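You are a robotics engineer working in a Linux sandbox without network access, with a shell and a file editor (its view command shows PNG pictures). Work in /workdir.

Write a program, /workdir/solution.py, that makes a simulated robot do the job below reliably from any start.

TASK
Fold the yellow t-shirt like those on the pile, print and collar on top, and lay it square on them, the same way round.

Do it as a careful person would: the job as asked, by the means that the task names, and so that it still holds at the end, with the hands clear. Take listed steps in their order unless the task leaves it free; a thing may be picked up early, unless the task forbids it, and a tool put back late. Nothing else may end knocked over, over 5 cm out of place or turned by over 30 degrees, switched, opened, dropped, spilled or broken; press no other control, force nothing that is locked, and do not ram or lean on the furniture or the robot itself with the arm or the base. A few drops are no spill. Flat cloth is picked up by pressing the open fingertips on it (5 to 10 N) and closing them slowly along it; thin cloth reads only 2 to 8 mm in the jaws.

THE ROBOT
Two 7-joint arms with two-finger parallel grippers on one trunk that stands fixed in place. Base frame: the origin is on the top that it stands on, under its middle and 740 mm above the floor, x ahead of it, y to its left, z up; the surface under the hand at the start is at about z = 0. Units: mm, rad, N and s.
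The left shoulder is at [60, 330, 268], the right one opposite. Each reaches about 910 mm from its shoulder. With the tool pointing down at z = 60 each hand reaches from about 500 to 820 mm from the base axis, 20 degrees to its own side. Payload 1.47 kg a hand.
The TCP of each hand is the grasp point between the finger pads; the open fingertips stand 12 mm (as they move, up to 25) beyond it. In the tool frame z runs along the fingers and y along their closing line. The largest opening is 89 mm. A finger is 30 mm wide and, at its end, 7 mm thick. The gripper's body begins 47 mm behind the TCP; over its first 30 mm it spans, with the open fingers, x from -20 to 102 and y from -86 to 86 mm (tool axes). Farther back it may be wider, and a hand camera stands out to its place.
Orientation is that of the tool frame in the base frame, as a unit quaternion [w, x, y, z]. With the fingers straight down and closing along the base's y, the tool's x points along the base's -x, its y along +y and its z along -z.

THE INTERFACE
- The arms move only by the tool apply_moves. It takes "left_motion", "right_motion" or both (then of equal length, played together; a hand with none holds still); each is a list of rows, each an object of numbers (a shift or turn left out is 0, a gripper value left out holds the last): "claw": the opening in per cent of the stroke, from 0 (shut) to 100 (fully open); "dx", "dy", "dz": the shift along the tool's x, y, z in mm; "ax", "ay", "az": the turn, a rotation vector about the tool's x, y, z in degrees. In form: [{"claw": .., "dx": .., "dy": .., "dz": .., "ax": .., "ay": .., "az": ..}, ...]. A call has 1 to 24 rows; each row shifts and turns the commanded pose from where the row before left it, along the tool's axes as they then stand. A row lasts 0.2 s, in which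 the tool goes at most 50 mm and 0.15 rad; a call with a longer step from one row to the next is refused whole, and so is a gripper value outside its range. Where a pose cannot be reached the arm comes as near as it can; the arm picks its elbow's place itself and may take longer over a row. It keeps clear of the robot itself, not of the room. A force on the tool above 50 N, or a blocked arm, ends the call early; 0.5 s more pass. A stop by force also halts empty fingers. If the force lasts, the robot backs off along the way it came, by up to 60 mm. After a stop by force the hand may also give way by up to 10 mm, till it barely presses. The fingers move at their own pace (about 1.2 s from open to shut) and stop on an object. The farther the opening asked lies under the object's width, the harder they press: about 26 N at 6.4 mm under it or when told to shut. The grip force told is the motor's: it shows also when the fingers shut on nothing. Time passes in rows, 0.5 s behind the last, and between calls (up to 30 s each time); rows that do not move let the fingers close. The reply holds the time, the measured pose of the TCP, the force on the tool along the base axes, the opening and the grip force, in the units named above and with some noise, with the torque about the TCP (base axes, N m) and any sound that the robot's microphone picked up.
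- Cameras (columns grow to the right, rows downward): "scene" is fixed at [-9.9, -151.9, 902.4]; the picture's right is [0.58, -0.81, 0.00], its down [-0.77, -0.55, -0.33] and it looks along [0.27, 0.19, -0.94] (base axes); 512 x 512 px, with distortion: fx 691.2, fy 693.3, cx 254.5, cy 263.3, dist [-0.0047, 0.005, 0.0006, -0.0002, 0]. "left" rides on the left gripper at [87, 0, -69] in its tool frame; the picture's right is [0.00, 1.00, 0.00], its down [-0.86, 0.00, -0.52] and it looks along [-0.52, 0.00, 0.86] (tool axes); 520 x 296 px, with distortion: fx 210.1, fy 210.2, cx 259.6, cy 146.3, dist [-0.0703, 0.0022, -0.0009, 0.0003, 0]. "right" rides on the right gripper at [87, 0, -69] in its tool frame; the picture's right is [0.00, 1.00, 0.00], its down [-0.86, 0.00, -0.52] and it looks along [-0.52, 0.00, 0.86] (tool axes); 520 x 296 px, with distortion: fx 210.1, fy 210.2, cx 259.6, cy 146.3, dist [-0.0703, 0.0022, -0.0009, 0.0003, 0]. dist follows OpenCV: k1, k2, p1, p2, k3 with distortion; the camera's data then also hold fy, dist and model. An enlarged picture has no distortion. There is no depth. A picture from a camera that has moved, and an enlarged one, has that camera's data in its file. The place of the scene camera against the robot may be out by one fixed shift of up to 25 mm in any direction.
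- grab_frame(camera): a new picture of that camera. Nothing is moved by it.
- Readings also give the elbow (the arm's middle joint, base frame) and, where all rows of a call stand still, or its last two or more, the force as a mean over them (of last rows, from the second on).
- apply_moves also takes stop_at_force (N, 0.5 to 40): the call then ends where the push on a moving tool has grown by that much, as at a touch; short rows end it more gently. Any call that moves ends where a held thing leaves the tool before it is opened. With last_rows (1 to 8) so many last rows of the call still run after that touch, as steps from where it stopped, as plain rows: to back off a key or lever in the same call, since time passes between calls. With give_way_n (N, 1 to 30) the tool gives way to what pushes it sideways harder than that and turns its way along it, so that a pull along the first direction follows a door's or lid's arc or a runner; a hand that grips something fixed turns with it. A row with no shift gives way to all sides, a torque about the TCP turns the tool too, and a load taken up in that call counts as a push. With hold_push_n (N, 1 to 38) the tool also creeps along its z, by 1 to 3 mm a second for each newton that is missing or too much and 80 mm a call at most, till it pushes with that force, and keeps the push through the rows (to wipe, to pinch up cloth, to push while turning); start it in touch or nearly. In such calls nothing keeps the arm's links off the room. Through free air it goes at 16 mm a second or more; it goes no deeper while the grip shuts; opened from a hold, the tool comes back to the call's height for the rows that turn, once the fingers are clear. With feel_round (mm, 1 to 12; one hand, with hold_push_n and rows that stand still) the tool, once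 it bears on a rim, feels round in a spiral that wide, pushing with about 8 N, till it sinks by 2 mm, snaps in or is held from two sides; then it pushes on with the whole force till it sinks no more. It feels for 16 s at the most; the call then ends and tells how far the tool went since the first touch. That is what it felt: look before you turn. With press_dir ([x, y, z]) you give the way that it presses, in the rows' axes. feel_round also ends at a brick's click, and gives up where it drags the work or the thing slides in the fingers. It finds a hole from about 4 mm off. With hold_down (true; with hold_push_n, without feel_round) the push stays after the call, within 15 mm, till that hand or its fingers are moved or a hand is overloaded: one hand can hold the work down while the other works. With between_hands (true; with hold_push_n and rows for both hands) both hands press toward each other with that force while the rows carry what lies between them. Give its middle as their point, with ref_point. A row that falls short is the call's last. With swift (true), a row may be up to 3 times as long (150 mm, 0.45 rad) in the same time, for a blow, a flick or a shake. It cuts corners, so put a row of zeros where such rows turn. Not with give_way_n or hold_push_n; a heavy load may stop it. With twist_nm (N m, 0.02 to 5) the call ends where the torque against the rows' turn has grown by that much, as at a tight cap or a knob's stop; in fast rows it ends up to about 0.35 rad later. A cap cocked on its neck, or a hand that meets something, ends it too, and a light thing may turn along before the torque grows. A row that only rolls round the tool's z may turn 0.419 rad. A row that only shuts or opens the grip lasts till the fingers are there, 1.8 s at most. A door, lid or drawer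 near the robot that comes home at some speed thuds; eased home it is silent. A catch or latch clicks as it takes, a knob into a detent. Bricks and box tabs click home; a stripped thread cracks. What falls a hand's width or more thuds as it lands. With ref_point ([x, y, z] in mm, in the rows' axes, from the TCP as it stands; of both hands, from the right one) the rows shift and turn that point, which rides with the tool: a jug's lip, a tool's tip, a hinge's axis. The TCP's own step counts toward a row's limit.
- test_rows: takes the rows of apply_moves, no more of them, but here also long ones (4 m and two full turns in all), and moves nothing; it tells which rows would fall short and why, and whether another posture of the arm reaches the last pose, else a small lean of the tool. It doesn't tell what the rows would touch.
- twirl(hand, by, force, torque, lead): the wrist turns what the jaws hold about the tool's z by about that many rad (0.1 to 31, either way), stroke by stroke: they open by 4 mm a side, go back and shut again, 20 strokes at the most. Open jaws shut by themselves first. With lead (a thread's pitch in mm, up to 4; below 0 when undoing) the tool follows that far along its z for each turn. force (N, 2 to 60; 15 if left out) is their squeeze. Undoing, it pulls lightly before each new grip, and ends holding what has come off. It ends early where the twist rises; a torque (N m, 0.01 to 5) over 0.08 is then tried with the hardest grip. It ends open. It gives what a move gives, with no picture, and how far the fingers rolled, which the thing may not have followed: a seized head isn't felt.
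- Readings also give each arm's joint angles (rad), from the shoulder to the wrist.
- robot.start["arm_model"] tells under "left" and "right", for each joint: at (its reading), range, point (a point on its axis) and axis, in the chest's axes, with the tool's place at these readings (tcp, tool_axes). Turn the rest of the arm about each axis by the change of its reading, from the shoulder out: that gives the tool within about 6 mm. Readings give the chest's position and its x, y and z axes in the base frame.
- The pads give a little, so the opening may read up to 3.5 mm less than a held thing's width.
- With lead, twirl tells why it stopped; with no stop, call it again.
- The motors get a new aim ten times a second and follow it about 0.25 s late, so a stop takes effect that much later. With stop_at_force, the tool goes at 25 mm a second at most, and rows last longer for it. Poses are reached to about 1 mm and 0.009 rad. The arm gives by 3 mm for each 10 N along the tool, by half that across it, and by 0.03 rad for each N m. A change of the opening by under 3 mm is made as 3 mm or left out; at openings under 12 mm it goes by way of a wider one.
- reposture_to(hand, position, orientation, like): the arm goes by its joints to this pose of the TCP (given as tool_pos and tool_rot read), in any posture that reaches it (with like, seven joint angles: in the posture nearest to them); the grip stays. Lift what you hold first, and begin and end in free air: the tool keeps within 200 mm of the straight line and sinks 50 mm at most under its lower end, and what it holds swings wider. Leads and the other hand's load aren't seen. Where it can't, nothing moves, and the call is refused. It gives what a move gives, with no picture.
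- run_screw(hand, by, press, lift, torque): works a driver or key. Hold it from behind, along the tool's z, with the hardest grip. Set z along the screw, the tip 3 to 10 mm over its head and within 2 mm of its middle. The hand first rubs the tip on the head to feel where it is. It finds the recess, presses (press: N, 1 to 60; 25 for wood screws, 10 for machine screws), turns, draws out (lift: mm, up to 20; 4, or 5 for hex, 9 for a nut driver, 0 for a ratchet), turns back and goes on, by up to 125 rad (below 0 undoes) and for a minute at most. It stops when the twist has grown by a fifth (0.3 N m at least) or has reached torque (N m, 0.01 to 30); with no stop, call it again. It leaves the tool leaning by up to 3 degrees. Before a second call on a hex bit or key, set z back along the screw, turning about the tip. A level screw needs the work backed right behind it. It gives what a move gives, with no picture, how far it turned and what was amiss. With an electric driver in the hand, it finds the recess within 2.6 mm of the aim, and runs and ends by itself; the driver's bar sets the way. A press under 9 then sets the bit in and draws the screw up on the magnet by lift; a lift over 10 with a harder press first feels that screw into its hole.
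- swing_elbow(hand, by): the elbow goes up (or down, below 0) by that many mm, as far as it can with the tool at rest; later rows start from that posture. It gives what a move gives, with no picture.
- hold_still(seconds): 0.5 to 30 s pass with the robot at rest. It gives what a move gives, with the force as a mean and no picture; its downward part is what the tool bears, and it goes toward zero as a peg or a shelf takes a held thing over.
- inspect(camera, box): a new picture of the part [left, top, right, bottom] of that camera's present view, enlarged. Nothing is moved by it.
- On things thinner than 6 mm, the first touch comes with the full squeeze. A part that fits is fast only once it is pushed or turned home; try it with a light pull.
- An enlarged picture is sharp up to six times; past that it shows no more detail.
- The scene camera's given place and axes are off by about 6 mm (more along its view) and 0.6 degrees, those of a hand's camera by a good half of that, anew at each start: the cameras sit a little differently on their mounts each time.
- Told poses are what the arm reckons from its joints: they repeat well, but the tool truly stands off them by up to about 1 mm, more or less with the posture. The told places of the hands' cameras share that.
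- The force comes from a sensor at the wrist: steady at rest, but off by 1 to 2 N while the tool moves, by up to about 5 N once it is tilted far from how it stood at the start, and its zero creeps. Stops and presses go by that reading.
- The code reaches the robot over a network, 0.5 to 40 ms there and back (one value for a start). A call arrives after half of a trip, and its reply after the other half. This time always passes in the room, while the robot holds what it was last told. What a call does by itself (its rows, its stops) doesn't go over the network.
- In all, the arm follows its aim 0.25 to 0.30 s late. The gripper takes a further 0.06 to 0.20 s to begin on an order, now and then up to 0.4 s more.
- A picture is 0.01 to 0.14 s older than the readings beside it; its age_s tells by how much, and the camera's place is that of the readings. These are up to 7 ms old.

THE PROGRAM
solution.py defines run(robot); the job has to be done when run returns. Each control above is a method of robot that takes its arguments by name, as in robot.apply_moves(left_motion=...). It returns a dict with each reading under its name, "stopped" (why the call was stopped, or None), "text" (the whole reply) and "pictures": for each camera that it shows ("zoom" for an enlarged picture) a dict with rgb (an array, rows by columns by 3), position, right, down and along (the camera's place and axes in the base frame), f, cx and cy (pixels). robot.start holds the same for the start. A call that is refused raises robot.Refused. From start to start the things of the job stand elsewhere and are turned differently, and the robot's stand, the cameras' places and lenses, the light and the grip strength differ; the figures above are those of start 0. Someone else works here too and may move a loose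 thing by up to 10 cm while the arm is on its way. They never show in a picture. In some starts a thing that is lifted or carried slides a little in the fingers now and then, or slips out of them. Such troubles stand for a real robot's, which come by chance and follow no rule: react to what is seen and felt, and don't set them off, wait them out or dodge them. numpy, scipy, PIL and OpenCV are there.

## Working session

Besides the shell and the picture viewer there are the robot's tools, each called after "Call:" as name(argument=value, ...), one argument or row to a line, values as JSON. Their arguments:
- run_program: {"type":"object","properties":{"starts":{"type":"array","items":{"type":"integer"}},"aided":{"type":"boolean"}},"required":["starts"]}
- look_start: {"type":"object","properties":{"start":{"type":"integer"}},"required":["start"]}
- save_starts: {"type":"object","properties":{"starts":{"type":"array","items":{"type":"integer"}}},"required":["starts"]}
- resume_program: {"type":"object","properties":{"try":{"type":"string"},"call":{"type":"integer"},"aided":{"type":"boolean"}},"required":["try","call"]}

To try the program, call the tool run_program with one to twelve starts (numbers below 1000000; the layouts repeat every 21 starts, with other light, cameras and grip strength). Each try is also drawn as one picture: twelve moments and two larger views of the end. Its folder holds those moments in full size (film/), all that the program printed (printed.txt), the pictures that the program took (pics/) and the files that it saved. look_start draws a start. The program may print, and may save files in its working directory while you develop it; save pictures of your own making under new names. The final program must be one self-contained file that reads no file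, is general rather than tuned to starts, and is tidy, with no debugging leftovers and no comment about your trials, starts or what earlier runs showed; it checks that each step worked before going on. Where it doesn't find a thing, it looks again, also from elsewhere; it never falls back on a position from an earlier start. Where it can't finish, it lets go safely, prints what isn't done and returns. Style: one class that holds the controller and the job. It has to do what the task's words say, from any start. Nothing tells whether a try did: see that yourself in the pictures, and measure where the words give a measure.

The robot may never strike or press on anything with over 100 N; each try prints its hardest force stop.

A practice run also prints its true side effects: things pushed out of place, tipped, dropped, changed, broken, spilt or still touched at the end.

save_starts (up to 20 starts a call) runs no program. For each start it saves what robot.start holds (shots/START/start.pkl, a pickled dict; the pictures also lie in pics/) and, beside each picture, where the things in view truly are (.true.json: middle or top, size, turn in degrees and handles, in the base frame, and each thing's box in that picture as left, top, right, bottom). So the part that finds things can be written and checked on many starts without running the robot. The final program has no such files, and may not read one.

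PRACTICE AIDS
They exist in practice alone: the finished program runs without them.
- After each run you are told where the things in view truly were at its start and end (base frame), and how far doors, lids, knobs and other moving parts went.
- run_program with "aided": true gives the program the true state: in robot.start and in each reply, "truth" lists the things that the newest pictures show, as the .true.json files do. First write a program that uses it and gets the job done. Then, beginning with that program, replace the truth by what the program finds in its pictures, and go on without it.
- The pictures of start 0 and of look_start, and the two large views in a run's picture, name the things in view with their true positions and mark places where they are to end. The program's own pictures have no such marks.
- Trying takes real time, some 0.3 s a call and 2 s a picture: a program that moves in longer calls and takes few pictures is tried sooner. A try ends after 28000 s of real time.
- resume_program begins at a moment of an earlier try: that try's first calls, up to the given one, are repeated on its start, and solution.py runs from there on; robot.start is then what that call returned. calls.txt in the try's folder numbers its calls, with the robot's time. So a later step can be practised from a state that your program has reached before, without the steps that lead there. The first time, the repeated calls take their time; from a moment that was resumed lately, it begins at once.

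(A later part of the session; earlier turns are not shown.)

```bash
cd /workdir; cat src/3_plan.py src/4_move.py
```

```text
    # ------------------------------------------------------------------ kinematics

    @staticmethod
    def chain(hand, joints):
        """The place and the axes of each link, and the TCP."""
        axes, place = np.eye(3), SHOULDER[hand] + np.zeros(joints.shape[:-1] + (3,))
        places, turns = [], []
        for index, link in enumerate(LINKS):
            axes = axes @ spin(2 - index % 2, joints[..., index])
            places.append(place)
            turns.append(axes)
            place = place + axes @ link
        return places, turns, place

    def balls(self, hand, joints):
        places, turns, _ = self.chain(hand, joints)
        return np.stack([places[link] + turns[link] @ np.array(centre, float)
                         for link, *centre, _ in BALLS], axis=-2).astype(np.float32)

    @staticmethod
    def upright_posture(hand, pose):
        """Joint angles with the elbow straight up, and how far the wrist falls short."""
        tcp, axes = tool_frame(pose)
        along = axes[..., 2]
        hub = tcp - LINKS[6, 2] * along - SHOULDER[hand]
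        upper, fore = length(LINKS[2]), length(LINKS[3])
        upper_kink, fore_kink = np.arctan2(LINKS[2:4, 0], LINKS[2:4, 2])
        forearm, wrist = hub * [1, 1, 0], hub
        for _ in range(5):
            before = wrist
            wrist = hub + LINKS[5, 0] * direction(forearm - along * np.sum(forearm * along, -1)[..., None])
            span = length(wrist)
            swing = np.arctan2(wrist[..., 1], wrist[..., 0])
            bend = np.arccos(np.clip((span ** 2 - upper ** 2 - fore ** 2) / (2 * upper * fore), -1, 1))
            rise = np.arccos(np.clip((upper ** 2 + span ** 2 - fore ** 2) / (2 * upper * span), -1, 1))
            shoulder = np.arctan2(length(wrist[..., :2]), wrist[..., 2]) - rise - upper_kink
            elbow = bend + upper_kink - fore_kink
            frame = spin(2, swing) @ spin(1, shoulder + elbow)
            forearm = frame[..., 2]
        rest = np.swapaxes(frame, -1, -2) @ axes @ FLANGE
        twist = swing - np.radians(pose[..., 3])
        twist = twist + wrap(np.arctan2(rest[..., 2, 1], -rest[..., 2, 0]) - twist, 2 * np.pi)
        joints = np.stack([swing, shoulder, 0 * swing, elbow, np.arctan2(rest[..., 1, 2], rest[..., 0, 2]),
                           np.arccos(np.clip(rest[..., 2, 2], -1, 1)), twist], axis=-1)
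        return joints, np.maximum(span - upper - fore, 0) + length(wrist - before)

    def track(self, hand, joints, poses):
        """The joint angles through which the arm's own controller follows poses."""
        states = []
        for tcp, axes in zip(*tool_frame(poses)):
            for _ in range(2):
                places, turns, now = self.chain(hand, joints)
                miss = axes @ FLANGE @ turns[6].T
                miss = np.r_[(tcp - now) / 300, (miss - miss.T)[[2, 0, 1], [1, 2, 0]] / 2]
                pins = np.array([turn[:, 2 - index % 2] for index, turn in enumerate(turns)])
                rates = np.hstack([np.cross(pins, now - places) / 300, pins])
                step = rates @ np.linalg.solve(rates.T @ rates + 1e-4 * np.eye(6), miss)
                joints = joints + np.clip(step, -0.3, 0.3)
            states.append(joints)
        return np.array(states)

    # -------------------------------------------------------------------- planning

    def strain(self, joints, balls, short, pile):
        """Zero well inside all limits, about one at a joint's end or at a touch."""
        x, y, z = np.moveaxis(balls, -1, 0)
        gaps = [x - min(REAR_LIMIT, self.far - TABLE_DEPTH), FRONT_LIMIT - x, z + 8,
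                y - self.ends[0] + SIDE_ROOM, self.ends[1] + SIDE_ROOM - y]
        for *place, radius, height in COLUMNS:
            aside = np.maximum(np.hypot(x - place[0], y - place[1]) - radius, 0)
            gaps.append(np.hypot(aside, np.maximum(z - height, 0)))
            gaps[-1][..., :2] = 1e3
        if pile is not None:
            gaps.append(np.hypot(pile_distance(pile, balls[..., :2]), np.maximum(z - pile.top, 0)) + 8)
        room = excess(1 - (np.min(gaps, axis=0) - RADII) / 25).max(-1)
        own = self.clash(balls[..., WRIST:, :], RADII[WRIST:], balls[..., :2, :], RADII[:2] - 20)
        ends = excess(np.maximum(JOINT_LOW - joints, joints - JOINT_HIGH) / 0.25).sum(-1)
        return room + own + ends + excess(short / 6)

    @staticmethod
    def clash(balls, radii, others, other_radii):
        squares = (np.sum(balls ** 2, -1)[..., None] + np.sum(others ** 2, -1)[..., None, :]
                   - 2 * balls @ np.swapaxes(others, -1, -2))
        gaps = np.sqrt(np.maximum(squares, 0)) - radii[:, None] - other_radii
        return excess(1 - gaps.min(axis=(-1, -2)) / 30)

    def options(self, hand, route, pile):
        """All orientations at each point of a route, with their costs and the arm's balls."""
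        poses, costs = [], []
        for way in route:
            outward = heading(way.tip - SHOULDER[hand])
            yaws = outward + wrap(way.jaws - outward, 15) + YAWS
            angles = np.stack(np.meshgrid(yaws, PITCHES, ROLLS, indexing="ij"), axis=-1)
            pose = np.concatenate([np.broadcast_to(way.tip, angles.shape), angles], axis=-1)
            cost = 12 * way.firm * np.cos(np.radians(angles[..., 0] - way.jaws)) ** 2
            cost += 3 * way.bias * length(tool_frame(pose)[1][..., :2, 2] - way.lean) ** 2
            if way.firm >= 1:
                cost += 1e3 * (angles[..., 2] != 0) + 3 * excess((abs(angles[..., 1]) - 24) / 12)
            poses.append(pose)
            costs.append(cost)
        poses = np.array(poses)
        joints, short = self.upright_posture(hand, poses)
        balls = self.balls(hand, joints)
        return poses, np.array(costs) + 10 * self.strain(joints, balls, short, pile), balls

    @staticmethod
    def cheapest(poses, costs):
        """The cheapest sequence of orientations: its cost and its indices."""
        def turning(step, axis):
            before, after = (np.moveaxis(poses[k, ..., 3 + axis], axis, 0)[:, 0, 0] for k in (step - 1, step))
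            way = length(poses[step, 0, 0, 0, :3] - poses[step - 1, 0, 0, 0, :3])
            return (after[:, None] - before) ** 2 * (0.02, 0.05, 0.05)[axis] / (way + 30)

        totals = [costs[0]]
        for step in range(1, len(poses)):
            total = totals[-1]
            for axis in range(3):
                total = (np.moveaxis(total, axis, -1)[..., None, :] + turning(step, axis)).min(-1)
                total = np.moveaxis(total, -1, axis)
            totals.append(total + costs[step])
        picks = [np.unravel_index(totals[-1].argmin(), totals[-1].shape)]
        for step in range(len(poses) - 1, 0, -1):
            total = totals[step - 1] + sum(np.ix_(*[turning(step, axis)[picks[0][axis]] for axis in range(3)]))
            picks.insert(0, np.unravel_index(total.argmin(), total.shape))
        return totals[-1].min(), (np.arange(len(poses)), *np.transpose(picks))

    @staticmethod
    def subdivide(paths, pace):
        """Cuts paths of equal length into steps that one row can make."""
        poses = np.array(list(paths.values()))
        parts = [poses[:, :1]]
        for start, end in zip(np.moveaxis(poses[:, :-1], 1, 0), np.moveaxis(poses[:, 1:], 1, 0)):
            change = end - start
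            turn = np.hypot(abs(change[:, 3]) + abs(change[:, 5]) * 0.9, change[:, 4]).max()
            turn = max(turn, np.hypot(change[:, 3], abs(change[:, 4]) + abs(change[:, 5])).max())
            count = int(max(length(change[:, :3]).max() / pace, turn / 8.0, 0.01) + 0.999)
            parts.append(start[:, None] + change[:, None] * np.arange(1, count + 1)[:, None] / count)
        return dict(zip(paths, np.concatenate(parts, axis=1)))

    @staticmethod
    def part_way(start, end, share):
        return end._replace(tip=start.tip + share * (end.tip - start.tip), firm=min(start.firm, end.firm),
                            jaws=start.jaws + share * wrap(end.jaws - start.jaws, 180))

    def plan(self, stages, pile):
        """Chooses the orientations for stages, each a list of points {hand: Way}.

        An arm that has no part in them is taken to rest.
        """
        points, cuts = [], []
        for stage in stages:
            for point in stage:
                last = points[-1] if points else point
                count = int(max(length(point[hand].tip - last[hand].tip) for hand in point) / 125) + 1
                points += [{hand: self.part_way(last[hand], way, step / count) for hand, way in point.items()}
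                           for step in range(1, count)] + [point]
            cuts.append(len(points))
        hands = list(points[0])
        options = {hand: self.options(hand, [point[hand] for point in points], pile) for hand in hands}
        taken = {hand: self.balls(hand, self.upright_posture(hand, self.rest_pose(hand))[0])[None]
                 for hand in HANDS}
        paths, cost = {}, {}
        for hand in hands * len(hands):
            poses, costs, balls = options[hand]
            costs = costs.copy()
            if OTHER[hand] in paths or len(hands) == 1:
                others = np.broadcast_to(taken[OTHER[hand]], (len(poses), len(BALLS), 3))
                for here, mine, other in zip(costs, balls, others):
                    likely = here < here.min() + 15
                    here[~likely] += 100
                    here[likely] += 10 * self.clash(mine[likely], RADII, other, RADII)
            cost[hand], picks = self.cheapest(poses, costs)
            paths[hand], taken[hand] = poses[picks], balls[picks]
        strain = 0.0
        for hand, poses in self.subdivide(paths, 50).items():
            joints, short = self.upright_posture(hand, poses)
            taken[hand] = self.balls(hand, joints)
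            strain = np.maximum(strain, self.strain(joints, taken[hand], short, pile))
        strain = np.maximum(strain, self.clash(taken["left"], RADII, taken["right"], RADII)).max()
        parts = [{hand: path[start:end] for hand, path in paths.items()} for start, end in zip([0] + cuts, cuts)]
        return Plan(sum(cost.values()) + 10 * strain, strain, parts)

    def best_plan(self, choices, pile):
        """The first easy plan among the choices, else the cheapest bearable one."""
        plans = []
        for stages in choices:
            plans.append(self.plan(stages, pile))
            if plans[-1].strain < 0.2 and plans[-1].cost < 10:
                break
        plans = [plan for plan in plans if plan.strain < BEARABLE]
        if not plans:
            raise Mishap("the arms cannot reach")
        return min(plans, key=lambda plan: plan.cost).paths

    @staticmethod
    def rest_pose(hand):
        return np.array([400.0, 440.0 * SIDE[hand], 260.0, 0.0, 0.0, 0.0])

    @staticmethod
    def pair(centre, z, line, span, jaws=(90, 90), firm=0.1, lean=(0.0, 0.0), bias=1.0):
        """Both hands on a level line, which heads from the right one to the left one."""
        return {hand: Way(above(centre + SIDE[hand] * span / 2 * unit(line), z), line + turn, firm, lean, bias)
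                for hand, turn in zip(HANDS, jaws)}

    def wheel(self, centres, z, lines, span, jaws):
        """Both hands going from one centre to another while their line turns."""
        count = int(max(abs(lines[1] - lines[0]) / 30, length(centres[1] - centres[0]) / 125)) + 2
        return [self.pair(centre, z, line, span, jaws)
                for centre, line in zip(np.linspace(*centres, count), np.linspace(*lines, count))]

    @staticmethod
    def approach(spots, z=0.0):
        """The two points of a pinch: a hover and the spots {hand: (place, closing line)}."""
        middle = np.mean([place for place, _ in spots.values()], axis=0)
        hover = {hand: Way(above(place + direction(place - middle) * max(125 - length(place - middle), 0), z + 110),
                           jaws, 0.3) for hand, (place, jaws) in spots.items()}
        return [hover, {hand: Way(above(place, z), jaws, 1.0) for hand, (place, jaws) in spots.items()}]

    @staticmethod
    def leaving(point, away=(0.0, 0.0), rise=35.0):
        """The two points by which opened fingers draw up and off the cloth."""
        return [{hand: way._replace(tip=way.tip + above(away, rise)) for hand, way in point.items()},
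                {hand: Way(way.tip + above(away, 100), way.jaws, bias=0.3) for hand, way in point.items()}]

    @staticmethod
    def shifted(paths, shifts):
        return {hand: path + np.r_[shifts[hand], 0, 0, 0, 0] for hand, path in paths.items()}

    # ---------------------------------------------------------------------- moving

    def measured(self, hand, yaw_near=0.0):
        w, *vector = self.now[hand + "_tool_rot"]
        turn = Rotation.from_quat([*vector, w])
        yaw, pitch, roll = turn.as_euler("ZYX", degrees=True)
        tip = np.array(self.now[hand + "_tool_pos"]) + turn.apply([0, 0, FINGER])
        return np.array([*tip, yaw_near + wrap(yaw - yaw_near), pitch, wrap(roll - 180)])

    def joints(self, hand):
        return np.array(self.now[hand + "_joint angles"]) * SENSE[hand]

    def command(self, name, **arguments):
        try:
            self.now = getattr(self.robot, name)(**arguments)
        except self.robot.Refused as refusal:
            raise Mishap(f"{name} was refused: {refusal}") from refusal

    def play(self, paths, **options):
        """One call of rows, from each path's first pose to its last."""
        motions = {}
        for hand, poses in paths.items():
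            tcp, axes = tool_frame(poses)
            back = np.swapaxes(axes[:-1], -1, -2)
            shifts = (back @ np.diff(tcp, axis=0)[..., None])[..., 0]
            turns = Rotation.from_matrix(back @ axes[1:]).as_rotvec(degrees=True)
            motions[hand + "_motion"] = [dict(zip(("dx", "dy", "dz", "ax", "ay", "az"), row))
                                         for row in np.hstack([shifts, turns]).tolist()]
        self.command("apply_moves", **motions, **options)
        missed = False
        for hand, poses in paths.items():
            reached = self.measured(hand, poses[-1, 3])
            off = length(reached[:3] - poses[-1, :3]) > 20
            self.aim[hand] = reached if off or self.now["stopped"] else poses[-1]
            missed |= off
        if (self.now["stopped"] or missed) and "stop_at_force" not in options:
            raise Mishap(self.now["stopped"] or "a hand fell short")

    def foresee(self, paths):
        """How many of the poses the arms can follow before an elbow drifts too far, whose, and the strains."""
        joints = {hand: self.joints(hand)[None] for hand in HANDS}
        for hand, poses in paths.items():
            joints[hand] = self.track(hand, self.joints(hand), poses)
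        balls = {hand: self.balls(hand, joints[hand]) for hand in HANDS}
        count, bent, strains = len(next(iter(paths.values()))) - 1, None, 0.0
        for hand, poses in paths.items():
            def trouble(state):
                mine = self.balls(hand, state)
                return self.strain(state, mine, 0, None) + self.clash(mine, RADII, balls[OTHER[hand]], RADII)

            strain = trouble(joints[hand])
            worse = (strain > trouble(self.upright_posture(hand, poses)[0]) + 0.3) | (abs(joints[hand][:, 2]) > 1.2)
            if worse[1:count + 1].any():
                count, bent = int(worse[1:].argmax()), hand
            strains = np.maximum(strains, strain)
        return count, bent, strains

    def glide(self, paths, pace=45.0, **options):
        """Moves the hands together through poses, raising an elbow again where it has drifted."""
        for hand, path in paths.items():
            self.aim[hand] = self.aim[hand] + [0, 0, 0, 360 * round((path[0][3] - self.aim[hand][3]) / 360), 0, 0]
        paths = self.subdivide({hand: np.vstack([self.aim[hand], path]) for hand, path in paths.items()}, pace)
        done, raised = 0, set()
        while done < len(next(iter(paths.values()))) - 1:
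            count, bent, strains = self.foresee({hand: path[done:done + 25] for hand, path in paths.items()})
            if bent and (bent in raised or abs(self.joints(bent)[2]) < 0.1):
                count, bent = max(count, 1), None
            if strains[:count + 1].max() > max(TOO_MUCH, strains[0] + 0.05):
                raise Mishap("an arm has no room")
            if count:
                self.play({hand: path[done:done + count + 1] for hand, path in paths.items()}, **options)
                if self.now["stopped"]:
                    return
                done, raised = done + count, set()
            if bent:
                with suppress(Mishap):
                    self.reposture(bent, self.aim[bent])
                raised.add(bent)

    def set_claws(self, hands, claw):
        hands = [hand for hand in hands if abs(self.now[hand + "_opening"] - STROKE * claw / 100) > 4]
        if hands:
            self.command("apply_moves", **{hand + "_motion": [{"claw": float(claw)}] for hand in hands})

    def reposture(self, hand, pose):
        """Takes a hand to a pose by its joints, with the elbow straight up."""
        tcp, axes = tool_frame(pose)
        *vector, w = Rotation.from_matrix(axes).as_quat().tolist()
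        self.command("reposture_to", hand=hand, position=tcp.tolist(), orientation=[w, *vector],
                     like=(self.upright_posture(hand, pose)[0] * SENSE[hand]).tolist())
        self.aim[hand] = self.measured(hand, pose[3])
        if self.now["stopped"]:
            raise Mishap(self.now["stopped"])

    def travel(self, hand, pose):
        """Takes an empty hand to a pose, by way of its rest if something is in the way."""
        if length(self.aim[hand][:3] - pose[:3]) < 2 and length(wrap(self.aim[hand][3:] - pose[3:])) < 2:
            return
        rest = self.rest_pose(hand)
        way = self.balls(hand, np.linspace(self.joints(hand), self.upright_posture(hand, pose)[0], 12))
        strain = self.strain((JOINT_LOW + JOINT_HIGH) / 2, way, 0, self.pile)
        if strain.max() > max(strain[0], strain[-1]) + 0.3 and not np.allclose(pose, rest):
            self.reposture(hand, rest)
        self.reposture(hand, pose)

    def rest(self, hands=HANDS):
        for hand in sorted(hands, key=lambda hand: -SIDE[hand] * self.aim[hand][1]):
            self.travel(hand, self.rest_pose(hand))

    def hover(self, paths, claw):
        """Takes the hands to the first poses of their paths; a hand without one rests."""
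        order = sorted(paths, key=lambda hand: length(self.aim[hand][:3] - self.rest_pose(hand)[:3]) < 10)
        self.rest([OTHER[order[0]]])
        for hand in order:
            self.travel(hand, paths[hand][0])
        self.set_claws(paths, claw)

    def pinch(self, paths, claw=45, pinned=None):
        """Presses the open fingertips on the cloth at the paths' ends and shuts them.

        The finger on the side that pinned points to stays in its place, so that the cloth does too.
        """
        self.hover(paths, claw)
        self.glide({hand: path[-1] + np.outer([45, 9 + 15 * abs(np.sin(np.radians(path[-1, 4])))], UP)
                    for hand, path in paths.items()})
        claws = np.array([claw, claw, 0] if pinned is None else [claw, *np.linspace(claw, 15, 5), 0], float)
        motions = {}
        for hand, path in paths.items():
            sign = 0 if pinned is None else np.sign(tool_frame(path[-1])[1][:2, 1] @ pinned)
            shifts = -sign * np.diff(claws, prepend=claw) * STROKE / 200
            motions[hand + "_motion"] = [{"claw": now, "dy": dy} for now, dy in zip(claws.tolist(), shifts.tolist())]
        self.command("apply_moves", **motions, hold_push_n=7.0)
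        for hand in paths:
            self.aim[hand] = self.measured(hand, self.aim[hand][3]) - 3.5 * UP
        self.holding = set(paths)
        if any(self.now[hand + "_opening"] < 0.8 for hand in paths):
            self.release()
            raise Mishap("the fingers missed the cloth")

    def release(self, retreat=None, claw=40):
        """Opens the fingers and draws them off the cloth, straight up if no way is given."""
        hands, self.holding = sorted(self.holding), set()
        self.command("apply_moves", **{hand + "_motion": [{"claw": float(claw)}] * 3 for hand in hands})
        with suppress(Mishap):
            self.glide(retreat or {hand: [self.aim[hand] + 80 * UP] for hand in hands})

    def recover(self):
        """Sets down whatever the hands still hold, over the free part of the table."""
        if not self.holding:
            return
        tips = np.array([self.aim[hand][:3] for hand in self.holding])
        with suppress(Mishap):
            if tips[:, 2].min() > 120:
                shift = np.r_[self.work_centre() - tips[:, :2].mean(0), 0, 0, 0, 0]
                drop = UP * (tips[:, 2].min() - 60)
                self.glide({hand: self.aim[hand] + np.array([shift, shift - drop]) for hand in self.holding})
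        self.release()
```

```bash
cd /workdir; cat src/5_see.py
```

```text
    # ---------------------------------------------------------------------- seeing

    @staticmethod
    def project(picture, points):
        offset = points - np.array(picture["position"])
        depth = np.maximum(offset @ picture["along"], 1.0)
        x, y = offset @ picture["right"] / depth, offset @ picture["down"] / depth
        if "dist" in picture:
            square = np.minimum(x * x + y * y, 3.0)
            gain = 1 + picture["dist"][0] * square + picture["dist"][1] * square ** 2
            x, y = x * gain, y * gain
        return np.stack([picture["cx"] + picture["f"] * x, picture["cy"] + picture.get("fy", picture["f"]) * y], -1)

    def colours(self, view, z):
        """Masks on the table's grid, for things at height z: yellow cloth, blue print, table.

        Of the pictures in a view, a later one counts wherever it shows the place.
        """
        flat = np.zeros(GRID + (3,), np.float32)
        for picture in view:
            pixels = self.project(picture, np.dstack([self.cells, np.full(GRID, z)])).astype(np.float32)
            shown = ((pixels > 1) & (pixels < np.array(picture["rgb"].shape[1::-1]) - 2)).all(-1)
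            flat[shown] = cv2.remap(cv2.GaussianBlur(picture["rgb"], (0, 0), 0.7), pixels, None, cv2.INTER_LINEAR)[shown]
        red, green, blue = np.moveaxis(flat, -1, 0)
        yellow = (green > 1.6 * blue) & (red > 0.9 * green) & (red < 1.7 * green) & (red > 40)
        printed = (blue > 1.25 * green) & (red > 0.72 * green) & (blue > 45)
        table = (green > 1.22 * red) & (blue > 1.1 * red) & (blue < 1.35 * green) & (green > 35)
        x, y = np.moveaxis(self.cells, -1, 0)
        inside = (x < self.far + 20) & (y > self.ends[0] - 20) & (y < self.ends[1] + 20)
        return yellow & inside, ndimage.binary_opening(printed & inside), table

    @staticmethod
    def blobs(mask, least):
        """The connected parts of a mask with at least that area, the largest first."""
        labels, _ = ndimage.label(mask)
        areas = np.bincount(labels.ravel())[1:] * CELL ** 2
        return [labels == index + 1 for index in np.argsort(-areas) if areas[index] >= least]

    @staticmethod
    def solid(yellow, printed):
        mask = ndimage.binary_closing(yellow | printed, iterations=2)
        return ndimage.binary_opening(ndimage.binary_fill_holes(mask), iterations=1)

    def snap(self, hand, target):
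        """A view from a hand's camera: its whole picture, and the part round a target enlarged."""
        wide = self.robot.grab_frame(camera=hand)["pictures"][hand]
        size = np.array(wide["rgb"].shape[1::-1])
        corner = np.clip(self.project(wide, target) - 0.3 * size, 0, 0.4 * size)
        box = np.r_[corner, corner + 0.6 * size].astype(int).tolist()
        return [wide, self.robot.inspect(camera=hand, box=box)["pictures"]["zoom"]]

    def look(self, target, ahead, height):
        """Brings a hand's camera over a target, or somewhat ahead of it. Returns the hand and its view."""
        choices = []
        for hand in HANDS:
            poses = np.array([[0, 0, 0, yaw, pitch, 0] for yaw in YAWS for pitch in (-12, -18, -24)], float)
            poses[:, :3] = above(target + [ahead, 0, 0], height) - tool_frame(poses)[1] @ [87, 0, -69 - FINGER]
            joints, short = self.upright_posture(hand, poses)
            balls = self.balls(hand, joints)
            other = self.balls(OTHER[hand], self.upright_posture(OTHER[hand], self.rest_pose(OTHER[hand]))[0])
            costs = 10 * (self.strain(joints, balls, short, self.pile) + self.clash(balls, RADII, other, RADII))
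            costs += abs(poses[:, 3]) / 30 - poses[:, 4] / 12 - SIDE[hand] * target[1] / 2000
            choices.append((costs.min(), hand, poses[costs.argmin()]))
        _, hand, pose = min(choices, key=lambda choice: choice[0])
        self.hover({hand: [pose]}, 100)
        return hand, self.snap(hand, target)

    def survey(self):
        """Measures the table with both cameras. Returns where prints and yellow things lie."""
        for hand in sorted(HANDS, key=lambda hand: -SIDE[hand] * self.aim[hand][1]):
            self.travel(hand, np.array([450.0, 220.0 * SIDE[hand], 460.0, 0.0, -20.0, 0.0]))
        self.set_claws(HANDS, 0)
        views = [[self.robot.grab_frame(camera=hand)["pictures"][hand]] for hand in HANDS]
        table = np.logical_or(*[self.colours(view, 0.0)[2] for view in views])
        table = self.cells[self.blobs(ndimage.binary_opening(table, iterations=3), 0)[0]]
        self.ends = tuple(np.percentile(table[:, 1], [0.1, 99.9]))
        self.far = np.median([table[abs(table[:, 1] - y) < 20, 0].max() for y in np.arange(-300, 301, 50)])
        prints, things = [], []
        for view in views:
            yellow, printed, _ = self.colours(view, 45.0)
            prints += [self.cells[blob] for blob in self.blobs(ndimage.binary_closing(printed, iterations=4), 1200)]
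            things += [self.cells[blob] for blob in self.blobs(self.solid(yellow, printed), 9000)]
        return [[points.mean(0) for points in sorted(found, key=len, reverse=True)] for found in (prints, things)]

    def print_centre(self, view, z, near):
        """The middle of the print that lies nearest to a place."""
        printed = ndimage.binary_closing(self.colours(view, z)[1], iterations=3)
        centres = [self.cells[blob].mean(0) for blob in self.blobs(ndimage.binary_fill_holes(printed), 4000)]
        return min(centres, key=lambda centre: length(centre - near), default=None)

    def fit_pile(self, view, top, near):
        """The folded shirt whose print lies nearest to a place, or None."""
        mark = self.print_centre(view, top, near)
        if mark is None:
            return None
        mask = self.solid(*self.colours(view, top)[:2]) & (length(self.cells - mark) < 230)
        cores = [self.cells[blob] for blob in self.blobs(ndimage.binary_opening(mask, iterations=8), 20000)]
        if not cores:
            return None
        core = min(cores, key=lambda points: length(points - mark).min())
        centre, size, angle = cv2.minAreaRect(core.astype(np.float32))
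        collar = max(angle + np.arange(0, 360, 90), key=lambda turn: unit(turn) @ (centre - mark))
        lie = Lie(np.array(centre), unit(collar))
        points = local(lie, self.cells[mask])
        points = points[(abs(points) < abs(local(lie, core)).max(0) + 14).all(1)]
        low, high = np.percentile(points, [0.1, 99.9], axis=0)
        if len(points) * CELL ** 2 < 0.82 * np.prod(high - low) or not 150 < min(size) < max(size) < 290:
            return None
        return Pile(placed(lie, *(low + high) / 2), wrap(collar), *(high - low + CELL), top)

    def measure_pile(self, near, top=None):
        """Looks at the pile from straight above; without a top, also from aside for its height."""
        for _ in range(3):
            hand, view = self.look(above(near, top or 50), 0, 470.0)
            if top is None:
                self.glide({hand: [self.aim[hand] + [40, -110 * SIDE[hand], 0, 0, 0, 0]]})
                top = self.triangulate(view, self.snap(hand, above(near, 50)), near)
            pile = self.fit_pile(view, top, near) if top is not None else None
            if pile is None or length(pile.centre - near) < 70:
                return pile
            near = pile.centre
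        return pile

    def triangulate(self, first, second, near):
        """The height of a print that two views show."""
        z = 50.0
        marks = [self.print_centre(view, z, near) for view in (first, second)]
        if marks[0] is None or marks[1] is None:
            return None
        slopes = [(np.array(view[0]["position"][:2]) - mark) / (view[0]["position"][2] - z)
                  for view, mark in zip((first, second), marks)]
        apart = slopes[0] - slopes[1]
        z += (marks[1] - marks[0]) @ apart / (apart @ apart)
        return z if 5 < z < 200 else None

    def find_pile(self):
        """Finds the pile and the shirt anywhere on the table."""
        for _ in range(2):
            prints, things = self.survey()
            for near in prints[:3] + things[:3]:
                pile = self.measure_pile(near)
                if pile is not None:
                    self.pile = pile
                    self.spot = next((thing for thing in things if pile_distance(pile, thing) > 60), self.spot)
                    return
        raise Mishap("the pile is not in sight")

    def check_pile(self):
        pile = self.measure_pile(self.pile.centre, self.pile.top)
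        if pile is None:
            self.find_pile()
        else:
            self.pile = pile

    def cloth_in(self, view):
        """The loose shirt in a view, or None."""
        yellow, printed, _ = self.colours(view, 5.0)
        eye = np.array(view[0]["position"])
        corners = pile_corners(self.pile, 12)
        corners = np.vstack([corners, eye[:2] + (corners - eye[:2]) * (eye[2] - 5) / (eye[2] - self.pile.top)])
        hidden = np.zeros(GRID, np.uint8)
        cv2.fillConvexPoly(hidden, cv2.convexHull(((corners - ORIGIN) / CELL)[:, ::-1].astype(np.int32)), 1)
        found = self.blobs(self.solid(yellow, printed) & (hidden == 0), 12000)
        if not found:
            return None
        contours, _ = cv2.findContours(found[0].astype(np.uint8), cv2.RETR_EXTERNAL, cv2.CHAIN_APPROX_NONE)
        outline = ORIGIN + CELL * max(contours, key=len)[:, 0, ::-1]
        return Cloth(self.cells[found[0]], outline, self.cells[printed & found[0]])

    def see_shirt(self):
        """Looks at the shirt from above, searching for it if need be."""
        for attempt in range(4):
            over = above([self.middle_line(), np.clip(self.spot[1], -520, 520)], 0)
            cloth = self.cloth_in(self.look(over, 90, 590.0)[1])
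            if cloth is None:
                self.find_pile()
                continue
            self.spot = (cloth.outline.min(0) + cloth.outline.max(0)) / 2
            if abs(self.spot[1] - over[1]) < 130 or attempt == 3:
                return cloth
        raise Mishap("the shirt is not in sight")

    # ---------------------------------------------------------------------- shapes

    def nip(self, cloth, tip, reach=36.0):
        """Where to pinch a corner of the cloth, and the closing line across it."""
        points = cloth.points[cloth.points[:, 0] < self.far - 8]
        distances = length(points - tip)
        place = points[distances < distances.min() + reach].mean(0)
        inward = points[distances < distances.min() + 2 * reach].mean(0) - place
        return place, heading(inward) + 90

    @staticmethod
    def far_ends(cloth):
        """The two points of the outline that lie farthest apart, the left one first."""
        hull = cv2.convexHull(cloth.outline.astype(np.float32))[:, 0].astype(float)
        distances = length(hull[:, None] - hull)
        return sorted(hull[list(np.unravel_index(distances.argmax(), distances.shape))], key=lambda end: -end[1])

    def find_hem(self, cloth):
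        """The hem's right and left corner, seen toward the collar, if the hem lies free."""
        corners = cv2.approxPolyDP(cloth.outline.astype(np.float32), 4.0, True)[:, 0].astype(float)
        best, least = None, 0.16
        for right, left in product(corners, repeat=2):
            if not 0.6 < length(left - right) / SHIRT_WIDTH < 1.08:
                continue
            lie = self.hem_lie([right, left])
            along, aside = local(lie, cloth.points).T
            low, high = self.edges(lie, cloth, 30, 60)
            if along.min() < -20 or not 0.86 < (high - low) / SHIRT_WIDTH < 1.08:
                continue
            inside = (along > -6) & (abs(aside - (low + high) / 2) < (high - low) / 2 + 4 + 0.15 * along)
            stray = np.sum((along < 150) & ~inside) / 150
            unfilled = [max(1 - np.sum(inside & (along > 0) & (along < depth)) * CELL ** 2 / (depth * (high - low)), 0)
                        for depth in (40, 150)]
            misfit = 3 * stray * CELL ** 2 / (high - low) + 0.5 * unfilled[0] + unfilled[1] + np.mean(along < -3)
            if misfit < least:
                best, least = [placed(lie, 0, low), placed(lie, 0, high)], misfit
        return best

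    @staticmethod
    def edges(lie, cloth, start, end):
        """The right and the left edge of the cloth between two distances from the hem."""
        along, aside = local(lie, cloth.points).T
        band = aside[(along >= start) & (along < end)]
        return np.array([band.min(), band.max()]) if len(band) else np.zeros(2)

    @staticmethod
    def top_edge(lie, cloth, asides):
        along, aside = local(lie, cloth.points).T
        return np.array([along[abs(aside - at) < 3].max(initial=0) for at in asides])

    @staticmethod
    def hem_lie(hem):
        return Lie(np.mean(hem, axis=0), -across(direction(hem[1] - hem[0])))

    def spread_lie(self, cloth, hem):
        """The middle line of a shirt that lies spread from hem to collar, else None."""
        lie = self.hem_lie(hem)
        sides = np.array([self.edges(lie, cloth, start, start + 20) for start in range(20, 200, 20)])
        slope, offset = np.polyfit(np.arange(30, 200, 20), sides.mean(1), 1)
        guess = offset + slope * 300
        top = self.top_edge(lie, cloth, guess + np.arange(-150, 151, 3))
        lopsided = [np.std(top[at:at + 35] - top[at:at - 35:-1]) for at in range(35, 66)]
        neck = guess + 3 * (np.argmin(lopsided) - 15)
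        origin = placed(lie, 0, offset)
        lie = Lie(origin, direction(placed(lie, SHIRT_LENGTH, (2 * neck + guess) / 3) - origin))
        top = self.top_edge(lie, cloth, [-115, -55, 55, 115]) / SHIRT_LENGTH
        halves = np.array([self.edges(lie, cloth, start, start + 20) for start in range(20, 340, 20)]) * [-1, 1]
        if (top > [0.87, 0.95, 0.95, 0.87]).all() and top.max() < 1.06 and halves.min() > 0.41 * SHIRT_WIDTH:
            return lie
        return None
```

```bash
cd /workdir; cat src/6_job.py
```

```text
    # ------------------------------------------------------------ room on the table

    def pile_side(self, pile=None):
        return 1 if (pile or self.pile).centre[1] > 0 else -1

    def room(self, pile):
        """How far the free part of the table reaches toward the pile's side."""
        return np.min(self.pile_side(pile) * pile_corners(pile)[:, 1]) - 50

    def middle_line(self):
        return min(360.0, self.far - 185)

    def room_needed(self):
        return np.interp(self.middle_line(), [275, 350], [170, 135])

    def work_centre(self):
        """The middle of the place where the shirt is folded."""
        end = min(self.room(self.pile), SHIRT_LENGTH / 2)
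        return np.array([self.middle_line(), self.pile_side() * (end - SHIRT_LENGTH / 2)])

    def wide_centre(self, reach):
        """The y about which the shirt may reach that far to either side."""
        return self.pile_side() * min(self.room(self.pile) - reach, 0)

    # ------------------------------------------------------------------- spreading

    def trail(self, cloth, tip):
        """Lifts the shirt by one corner and draws it out, so that its lowest corner trails."""
        place, jaws = self.nip(cloth, tip)
        middle = np.array([min(390.0, self.far - 130), self.wide_centre(285)])
        choices = []
        for hand in sorted(HANDS, key=lambda hand: length(SHOULDER[hand][:2] - place - [0, 0])):
            for way in (-SIDE[hand], SIDE[hand]):
                start = middle - [0, 250 * way]
                course = [(place, 130), ((place + start) / 2, 400), (start, 540), (start + [0, 170 * way], 350),
                          (start + [0, 370 * way], 150), (start + [0, 530 * way], 25)]
                points = [{hand: Way(above(*point), bias=0.4)} for point in course]
                choices.append([self.approach({hand: (place, jaws)}), points, self.leaving(points[-1])])
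        grasp, draw, retreat = self.best_plan(choices, self.pile)
        self.pinch(grasp, 50)
        self.glide(draw)
        end = self.aim[next(iter(draw))][:2]
        self.release(retreat)
        self.spot = middle
        return end

    def stretch(self, most):
        """Draws the hands apart until the cloth between them is taut. Returns how far each went."""
        before = {hand: self.aim[hand].copy() for hand in HANDS}
        outward = direction((before["left"] - before["right"]) * [1, 1, 0, 0, 0, 0])
        self.glide({hand: [before[hand] + SIDE[hand] * most * outward] for hand in HANDS}, 10, stop_at_force=2.5)
        return length((self.aim["left"] - self.aim["right"])[:2]) / 2 - length((before["left"] - before["right"])[:2]) / 2

    def spread(self, cloth, tips):
        """Lifts the shirt by two corners, pulls it taut and lays it down away from the robot."""
        spots = dict(zip(HANDS, sorted((self.nip(cloth, tip) for tip in tips), key=lambda spot: -spot[0][1])))
        apart = spots["left"][0] - spots["right"][0]
        centre, line, span = spots["right"][0] + apart / 2, heading(apart), length(apart)
        jaws = [spots[hand][1] - line for hand in HANDS]
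        end = min(self.far - 35, 515.0)
        start = max(end - 280, 235.0)
        y = self.wide_centre(245)
        wide = max(span, 460.0)

        def both(x, z, width):
            return self.pair(np.array([x, y]), z, 90, width, jaws, 0.02, bias=0.4)

        grasp, lift, lay, retreat = self.best_plan([[
            self.approach(spots),
            [self.pair(centre, 120, line, span - 10, jaws), both(350, 380, span - 10)],
            [both(x, z, wide) for x, z in ((350, 380), (start, 340), (start, 295), (start + 170, 140), (end, 22))],
            self.leaving(both(end, 22, wide), (10, 0)),
        ]], self.pile)
        self.pinch(grasp)
        self.glide(lift)
        self.stretch(max(490 - span, 30) / 2)
        slack = (wide - (self.aim["left"][1] - self.aim["right"][1])) / 2 + 3
        shifts = {hand: (0, -SIDE[hand] * slack) for hand in HANDS}
        self.glide(self.shifted(lay, shifts), 38)
        held = [self.aim[hand][:2] for hand in HANDS]
        self.release(self.shifted(retreat, shifts))
        self.spot = np.array([end - 150, y])
        return held

    def laying(self, cloth, hem, face_up):
        """The ways to lift the shirt by its hem and lay it print down across the table."""
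        body = self.hem_lie(hem).axis
        inward = across(body)
        places = [self.nip(cloth, corner, 33)[0] for corner in hem]
        centre, span = np.mean(places, axis=0), length(places[1] - places[0]) - 2
        goal = Lie(self.work_centre(), np.array([0.0, self.pile_side()]))
        choices = []
        for order in (1, -1):
            line = 90 + wrap(heading(order * inward) - 90)
            if abs(line - 90) > 115:
                continue
            last = 90 + wrap(heading(order * across(goal.axis)) + 180 * face_up - 90)
            jaws = (45 * order, -45 * order)
            spots = {hand: (place, line + turn) for hand, place, turn in zip(HANDS, places[::-order], jaws)}
            crest = np.clip(centre + 170 * body, [330, -200], [420, 200])
            lift = [self.pair(centre + 35 * body, 120, line, span, jaws),
                    self.pair((centre + 35 * body + crest) / 2, 330, line, span, jaws)]
            turn = self.wheel((crest, placed(goal, SHIRT_LENGTH / 2 + 30, 0)), 455, (line, last), span, jaws)
            lay = [self.pair(placed(goal, SHIRT_LENGTH / 2 - back, 0), z, last, span, jaws)
                   for back, z in ((-30, 425), (-10, 390), (175, 225), (305, 90), (375, 30))]
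            lay.append(self.pair(placed(goal, 15 - SHIRT_LENGTH / 2, 0), 16, last, span, jaws, 0.3, 0.2 * goal.axis))
            cost = abs(line - last) + abs(line - 90)
            choices.append((cost, [self.approach(spots), lift + turn[:1], turn[1:], lay,
                                   self.leaving(lay[-1], -8 * goal.axis)]))
        return [stages for _, stages in sorted(choices, key=lambda choice: choice[0])]

    def lay_out(self, cloth, hem, face_up):
        grasp, lift, turn, lay, retreat = self.best_plan(self.laying(cloth, hem, face_up), self.pile)
        self.pinch(grasp)
        self.glide(lift, 40)
        self.glide(turn, 30)
        self.command("hold_still", seconds=1.5)
        self.glide(lay, 34)
        self.release(retreat)
        self.spot = self.work_centre()

    @staticmethod
    def sleeve_tips(cloth, held):
        """The tips of both sleeves, of a shirt that was laid down by a sleeve and a hem's corner."""
        lie = Lie(np.mean(held, axis=0), across(direction(held[0] - held[1])))
        free = cloth.outline[local(lie, cloth.outline)[:, 0].argmax()]
        end = max(held, key=lambda place: length(place - free))
        return [free, cloth.outline[(cloth.outline @ (end - free)).argmax()]]

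    def flatten(self):
        """Works on the shirt until it lies spread and print down. Returns the cloth and its lie."""
        trails, spreads, held, face_up = 0, 0, [], False
        for _ in range(22):
            cloth = self.see_shirt()
            hem = self.find_hem(cloth)
            ends = self.far_ends(cloth)
            shows_print = len(cloth.printed) * CELL ** 2 > 150
            try:
                if hem:
                    lie = self.spread_lie(cloth, hem)
                    if lie and not shows_print and self.lies_ready(lie):
                        return cloth, lie
                    if shows_print:
                        base = self.hem_lie(hem)
                        face_up = local(base, cloth.printed)[:, 0].mean() < local(base, cloth.points)[:, 0].max() - 40
                    self.lay_out(cloth, hem, face_up)
                    trails, spreads, held, face_up = 0, 0, [], False
                elif 0 < spreads < 3:
                    held = self.spread(cloth, self.sleeve_tips(cloth, held))
                    spreads, face_up = spreads + 1, not shows_print
                elif trails >= 2 and length(ends[0] - ends[1]) > 440:
                    held = self.spread(cloth, ends)
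                    trails, spreads = 0, 1
                else:
                    origin = held[0] if len(held) == 1 else cloth.points.mean(0)
                    held = [self.trail(cloth, cloth.outline[length(cloth.outline - origin).argmax()])]
                    trails, spreads = trails + 1, 0
            except Mishap as mishap:
                self.note(mishap)
                self.recover()
        raise Mishap("the shirt would not lie flat")

    def lies_ready(self, lie):
        middle = placed(lie, SHIRT_LENGTH / 2, 0)
        return lie.axis[1] * self.pile_side() > 0.96 and (abs(middle - self.work_centre()) < [35, 60]).all()

    def note(self, *words):
        pass

    # --------------------------------------------------------------------- folding

    def crease_seen(self, hand, lie, side, along):
        """How far off the middle the crease lies beside a hand that holds a flap, or None."""
        yellow, _, table = self.colours([self.robot.grab_frame(camera=hand)["pictures"][hand]], 8.0)
        edge = self.cells[ndimage.binary_opening(yellow) & ndimage.binary_dilation(table, iterations=3)]
        points = local(lie, edge) * [1, side]
        points = points[(abs(points[:, 0] - along) < 35) & (points[:, 1] > 55) & (points[:, 1] < 150)]
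        return np.median(points[:, 1]) + 2 if len(points) > 15 else None

    def turning(self, starts, ways, inward, jaws):
        """The stages that pinch a flap at starts {hand: place} and turn it over by ways {hand: distance}."""
        arc = [{hand: Way(above(start + share * ways[hand] * inward, rise * ways[hand] + z), jaws, 0.5,
                          -lean * inward, 3.0) for hand, start in starts.items()}
               for share, rise, z, lean in ((0.15, 0.26, 5, 0.1), (0.5, 0.42, 12, 0.2), (0.87, 0.2, 18, 0.3),
                                            (1, 0, 22, 0.3))]
        spots = {hand: (start, jaws) for hand, start in starts.items()}
        return [self.approach(spots), arc, self.leaving(arc[-1], 35 * inward, 0)]

    def fold_side(self, cloth, lie, side, creases):
        """Turns one side over onto the back, with its crease that far off the middle at hem and sleeve."""
        points = local(lie, cloth.outline[cloth.outline[:, 0] < self.far - 4]) * [1, side]
        corner = [0, (self.edges(lie, cloth, 30, 60) * side).max()]
        sleeve = points[(points @ [0.4, 0.92]).argmax()]
        inward = -side * across(lie.axis)
        hands = HANDS[::-self.pile_side()]
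        starts = {hand: self.nip(cloth, placed(lie, along, side * aside), 34)[0] - 6 * inward
                  for hand, (along, aside) in zip(hands, (corner, sleeve))}
        picks = {hand: local(lie, start + 17 * inward) * [1, side] for hand, start in starts.items()}
        creases = dict(zip(hands, creases))
        ways = {hand: max(2 * (picks[hand][1] - creases[hand]) - SIDE_BEND - 20, 35) + 17 for hand in HANDS}
        grasp, turn, retreat = self.best_plan([self.turning(starts, ways, inward, heading(inward))], self.pile)
        self.pinch(grasp, 40, inward)
        self.glide(turn, 25)
        shifts = {}
        for hand in HANDS:
            crease = self.crease_seen(hand, lie, side, np.clip(picks[hand][0] + 20, 50, 350))
            shifts[hand] = inward * (20 if crease is None else np.clip(2 * (crease - creases[hand]), -10, 60))
            self.note("crease", hand, picks[hand], crease, creases[hand])
        self.glide(self.shifted({hand: turn[hand][-1:] for hand in HANDS}, shifts), 15)
        self.release(self.shifted(retreat, shifts), 35)

    def tuck(self, lie, along, side, edge, beyond):
        """Turns in a tip that sticks out beyond the strip's edge."""
        inward = -side * across(lie.axis)
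        start = placed(lie, along, side * (edge + max(beyond - 10, 11)))
        hands = sorted(HANDS, key=lambda hand: length(SHOULDER[hand][:2] - start))
        choices = [self.turning({hand: start}, {hand: 2 * beyond + 35}, inward, heading(lie.axis)) for hand in hands]
        grasp, turn, retreat = self.best_plan(choices, self.pile)
        self.pinch(grasp)
        self.glide(turn, 25)
        self.release(retreat, 35)

    def strip_lie(self, cloth, lie):
        """The middle line of the strip, and its edges row by row."""
        for _ in range(2):
            sides = np.array([self.edges(lie, cloth, row - 5, row + 5) for row in ROWS])
            first, second = (np.median(half.mean(1)) for half in np.array_split(sides, 2))
            start, end = (placed(lie, half.mean(), aside) for half, aside in zip(np.array_split(ROWS, 2), (first, second)))
            lie = Lie(start, direction(end - start))
            lie = Lie(placed(lie, np.percentile(local(lie, cloth.points)[:, 0], 1) - 4, 0), lie.axis)
        return lie, np.array([self.edges(lie, cloth, row - 5, row + 5) for row in ROWS]) * [-1, 1]

    def fold_sides(self, cloth, lie):
        """Folds the spread shirt into a strip as wide as the pile. Returns the cloth and its lie."""
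        first = 1 if across(lie.axis)[0] > 0 else -1
        for side in (first, -first):
            self.fold_side(cloth, lie, side, self.pile.width / 2 + np.array([-4, 3]))
            cloth = self.see_shirt()
        return self.tidy(cloth, lie)

    def tidy(self, cloth, lie):
        for attempt in range(4):
            lie, halves = self.strip_lie(cloth, lie)
            self.note("strip", *halves[::3].T.round())
            edge = np.median(halves[len(ROWS) // 2:], axis=0)
            row, column = np.unravel_index((halves - edge).argmax(), halves.shape)
            beyond = halves[row, column] - edge[column]
            if beyond < 9:
                break
            self.tuck(lie, ROWS[row], 2 * column - 1, edge[column], beyond)
            cloth = self.see_shirt()
        return cloth, lie

    def stacking(self, lie, picks, total, pile):
        """The stages that carry the strip by its shoulders and lay it, folded in half, on a pile."""
        last = 90 + wrap(pile.collar, 180)
        order = 1 if abs(wrap(last - pile.collar - 90)) > 90 else -1
        line = 90 + wrap(heading(order * across(lie.axis)) - 90)
        line = line if abs(line - last) < 180 else line - 360 * np.sign(line - last)
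        places = [placed(lie, *pick) for pick in picks[::-order]]
        centre, span = np.mean(places, axis=0), length(places[0] - places[1]) + 2
        along, aside = np.mean(picks, axis=0)
        target = Lie(placed(pile_lie(pile), 0, -aside), unit(pile.collar))
        hang = along - 15
        collar = pile.length / 2 + 2
        hem = total - MIDDLE_BEND - 3 * collar
        finish = collar - (total - hang)
        jaws = (90, 90)
        high = pile.top + hang + 40
        crest = centre - 90 * lie.axis
        lift = [self.pair(centre - 25 * lie.axis, 130, line, span, jaws), self.pair(crest, 340, line, span, jaws)]
        lift += self.wheel((crest, placed(target, hem + 25, 0)), high, (line, last), span, jaws)
        lower = [self.pair(placed(target, hem - back, 0), pile.top + hang - drop, last, span, jaws)
                 for back, drop in ((-15, -15), (25, 35), (130, 120), (207, 125), (207, 190))]
        over = [self.pair(placed(target, finish - back, 0), pile.top + z, last, span, jaws, 0.3, -lean * target.axis, 2)
                for back, z, lean in ((130, 160, 0.2), (50, 90, 0.4), (0, 32, 0.5))]
        spots = {hand: (place, line + turn) for hand, place, turn in zip(HANDS, places, jaws)}
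        return [self.approach(spots), lift, lower + over, self.leaving(over[-1], 38 * target.axis, 0)]

    def stack(self, cloth, lie):
        sides = self.edges(lie, cloth, SHIRT_LENGTH - 45, SHIRT_LENGTH - 30) + [8, -8]
        picks = np.stack([self.top_edge(lie, cloth, sides) - 8, sides], axis=1)
        picks[:, 0] = picks[:, 0].min()
        total = local(lie, cloth.points)[:, 0].max()
        self.note("picks", picks.ravel(), total)
        self.check_pile()
        if self.plan(self.stacking(lie, picks, total, self.pile), self.pile).strain > BEARABLE:
            self.bring_pile(cloth)
        grasp, lift, lay, retreat = self.best_plan([self.stacking(lie, picks, total, self.pile)], self.pile)
        self.pinch(grasp, 36)
        self.glide(lift, 32)
        self.command("hold_still", seconds=2.0)
        self.glide(lay, 24)
        self.release(retreat, 30)

    # ------------------------------------------------------------ sliding the pile

    def shoving(self, pile, shift):
        """The stages for either hand, and the claw, to push the pile straight by a shift."""
        face = min(pile.collar + np.arange(0, 360, 90), key=lambda turn: unit(turn) @ shift)
        inward = -unit(face)
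        depth, breadth = (pile.length, pile.width)[::1 if abs(wrap(face - pile.collar, 180)) < 45 else -1]
        offset = -depth / 2 * (across(inward) @ shift) / (inward @ shift)
        offset = np.clip(offset, 50 - breadth / 2, breadth / 2 - 50)
        claw = min(100.0, (breadth - 2 * abs(offset) - 40) / 0.889)
        touch = pile.centre - (depth / 2 + np.interp(claw, [50, 100], [13, 9])) * inward + offset * across(inward)
        low = np.interp(claw, [50, 75, 100], [9, 5.5, -1])
        course = [(touch - 45 * inward, 120), (touch - 28 * inward, low), (touch, low), (touch + shift, low),
                  (touch + shift - 25 * inward, low), (touch + shift - 50 * inward, 130)]
        hands = sorted(HANDS, key=lambda hand: -SIDE[hand] * (touch + shift / 2)[1])
        ways = [[{hand: Way(above(*point), face + 90, 10.0, 0.4 * inward, 20.0)} for point in course] for hand in hands]
        return [[points[:2], points[2:4], points[4:]] for points in ways], claw

    def shove(self, pile, shift):
        choices, claw = self.shoving(pile, shift)
        reach, push, leave = self.best_plan(choices, None)
        self.hover(reach, claw)
        self.glide(reach, 30)
        self.glide(push, 18)
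        self.glide(leave, 30)

    def slides_clear(self, pile, shift, cloth):
        for share in np.linspace(0.1, 1, 10):
            moved = pile._replace(centre=pile.centre + share * shift)
            if (pile_distance(moved, COLUMNS[:, :2]) - COLUMNS[:, 2]).min() < 10:
                return False
            if share > 0.3 and pile_distance(moved, cloth.outline[::4]).min() < 15:
                return False
        return pile_corners(moved)[:, 0].max() < max(self.far - 5, pile_corners(pile)[:, 0].max())

    def bring_pile(self, cloth):
        """Slides the pile beside the work place, where both hands can lay the shirt on it."""
        pile, options = self.pile, []
        for face, slant, way in product(range(0, 360, 90), range(-30, 31, 5), range(40, 520, 20)):
            shift = way * unit(pile.collar + face + slant)
            moved = pile._replace(centre=pile.centre + shift)
            ideal = [min(360.0, self.far - 135), 320 * self.pile_side(moved)]
            if self.room(moved) >= self.room_needed() + 10 and length(moved.centre - ideal) < 170:
                options.append((length(moved.centre - ideal) / 50 + way / 300 + (slant / 25) ** 2, moved))
        tried = []
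        for _, moved in sorted(options, key=lambda option: option[0]):
            shift = moved.centre - pile.centre
            if len(tried) > 7 or any(length(shift - other) < 25 for other in tried) \
                    or not self.slides_clear(pile, shift, cloth):
                continue
            tried.append(shift)
            if self.can_stack(moved) and self.can_shove(pile, shift) and self.can_shove(moved, -shift):
                self.home = self.home or pile
                self.shove(pile, shift)
                self.pile = moved
                self.check_pile()
                return
        raise Mishap("there is no place for the pile within reach of both hands")

    def can_shove(self, pile, shift):
        return any(self.plan(stages, None).strain < BEARABLE for stages in self.shoving(pile, shift)[0])

    def can_stack(self, pile):
        side = self.pile_side(pile)
        lie = Lie(np.array([self.middle_line(), side * (self.room_needed() - SHIRT_LENGTH)]), np.array([0.0, side]))
        picks = np.array([[SHIRT_LENGTH - 32, -76], [SHIRT_LENGTH - 32, 76]])
        return self.plan(self.stacking(lie, picks, SHIRT_LENGTH, pile), pile).strain < BEARABLE - 0.2

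    def return_pile(self):
        """Slides the pile, with the shirt on it, back to where it stood."""
        if self.home is None:
            return
        self.shove(self.pile, self.home.centre - self.pile.centre)
        self.pile = self.home

    # --------------------------------------------------------------------- the job

    def run(self):
        self.find_pile()
        if self.room(self.pile) < self.room_needed():
            self.bring_pile(self.see_shirt())
        cloth, lie = self.flatten()
        cloth, lie = self.fold_sides(cloth, lie)
        self.stack(cloth, lie)
        self.look(above(self.pile.centre, 80), 0, 470.0)
        self.return_pile()
        self.look(above(self.pile.centre, 80), 0, 470.0)
        self.rest()


def run(robot):
    ShirtFolder(robot).run()
```

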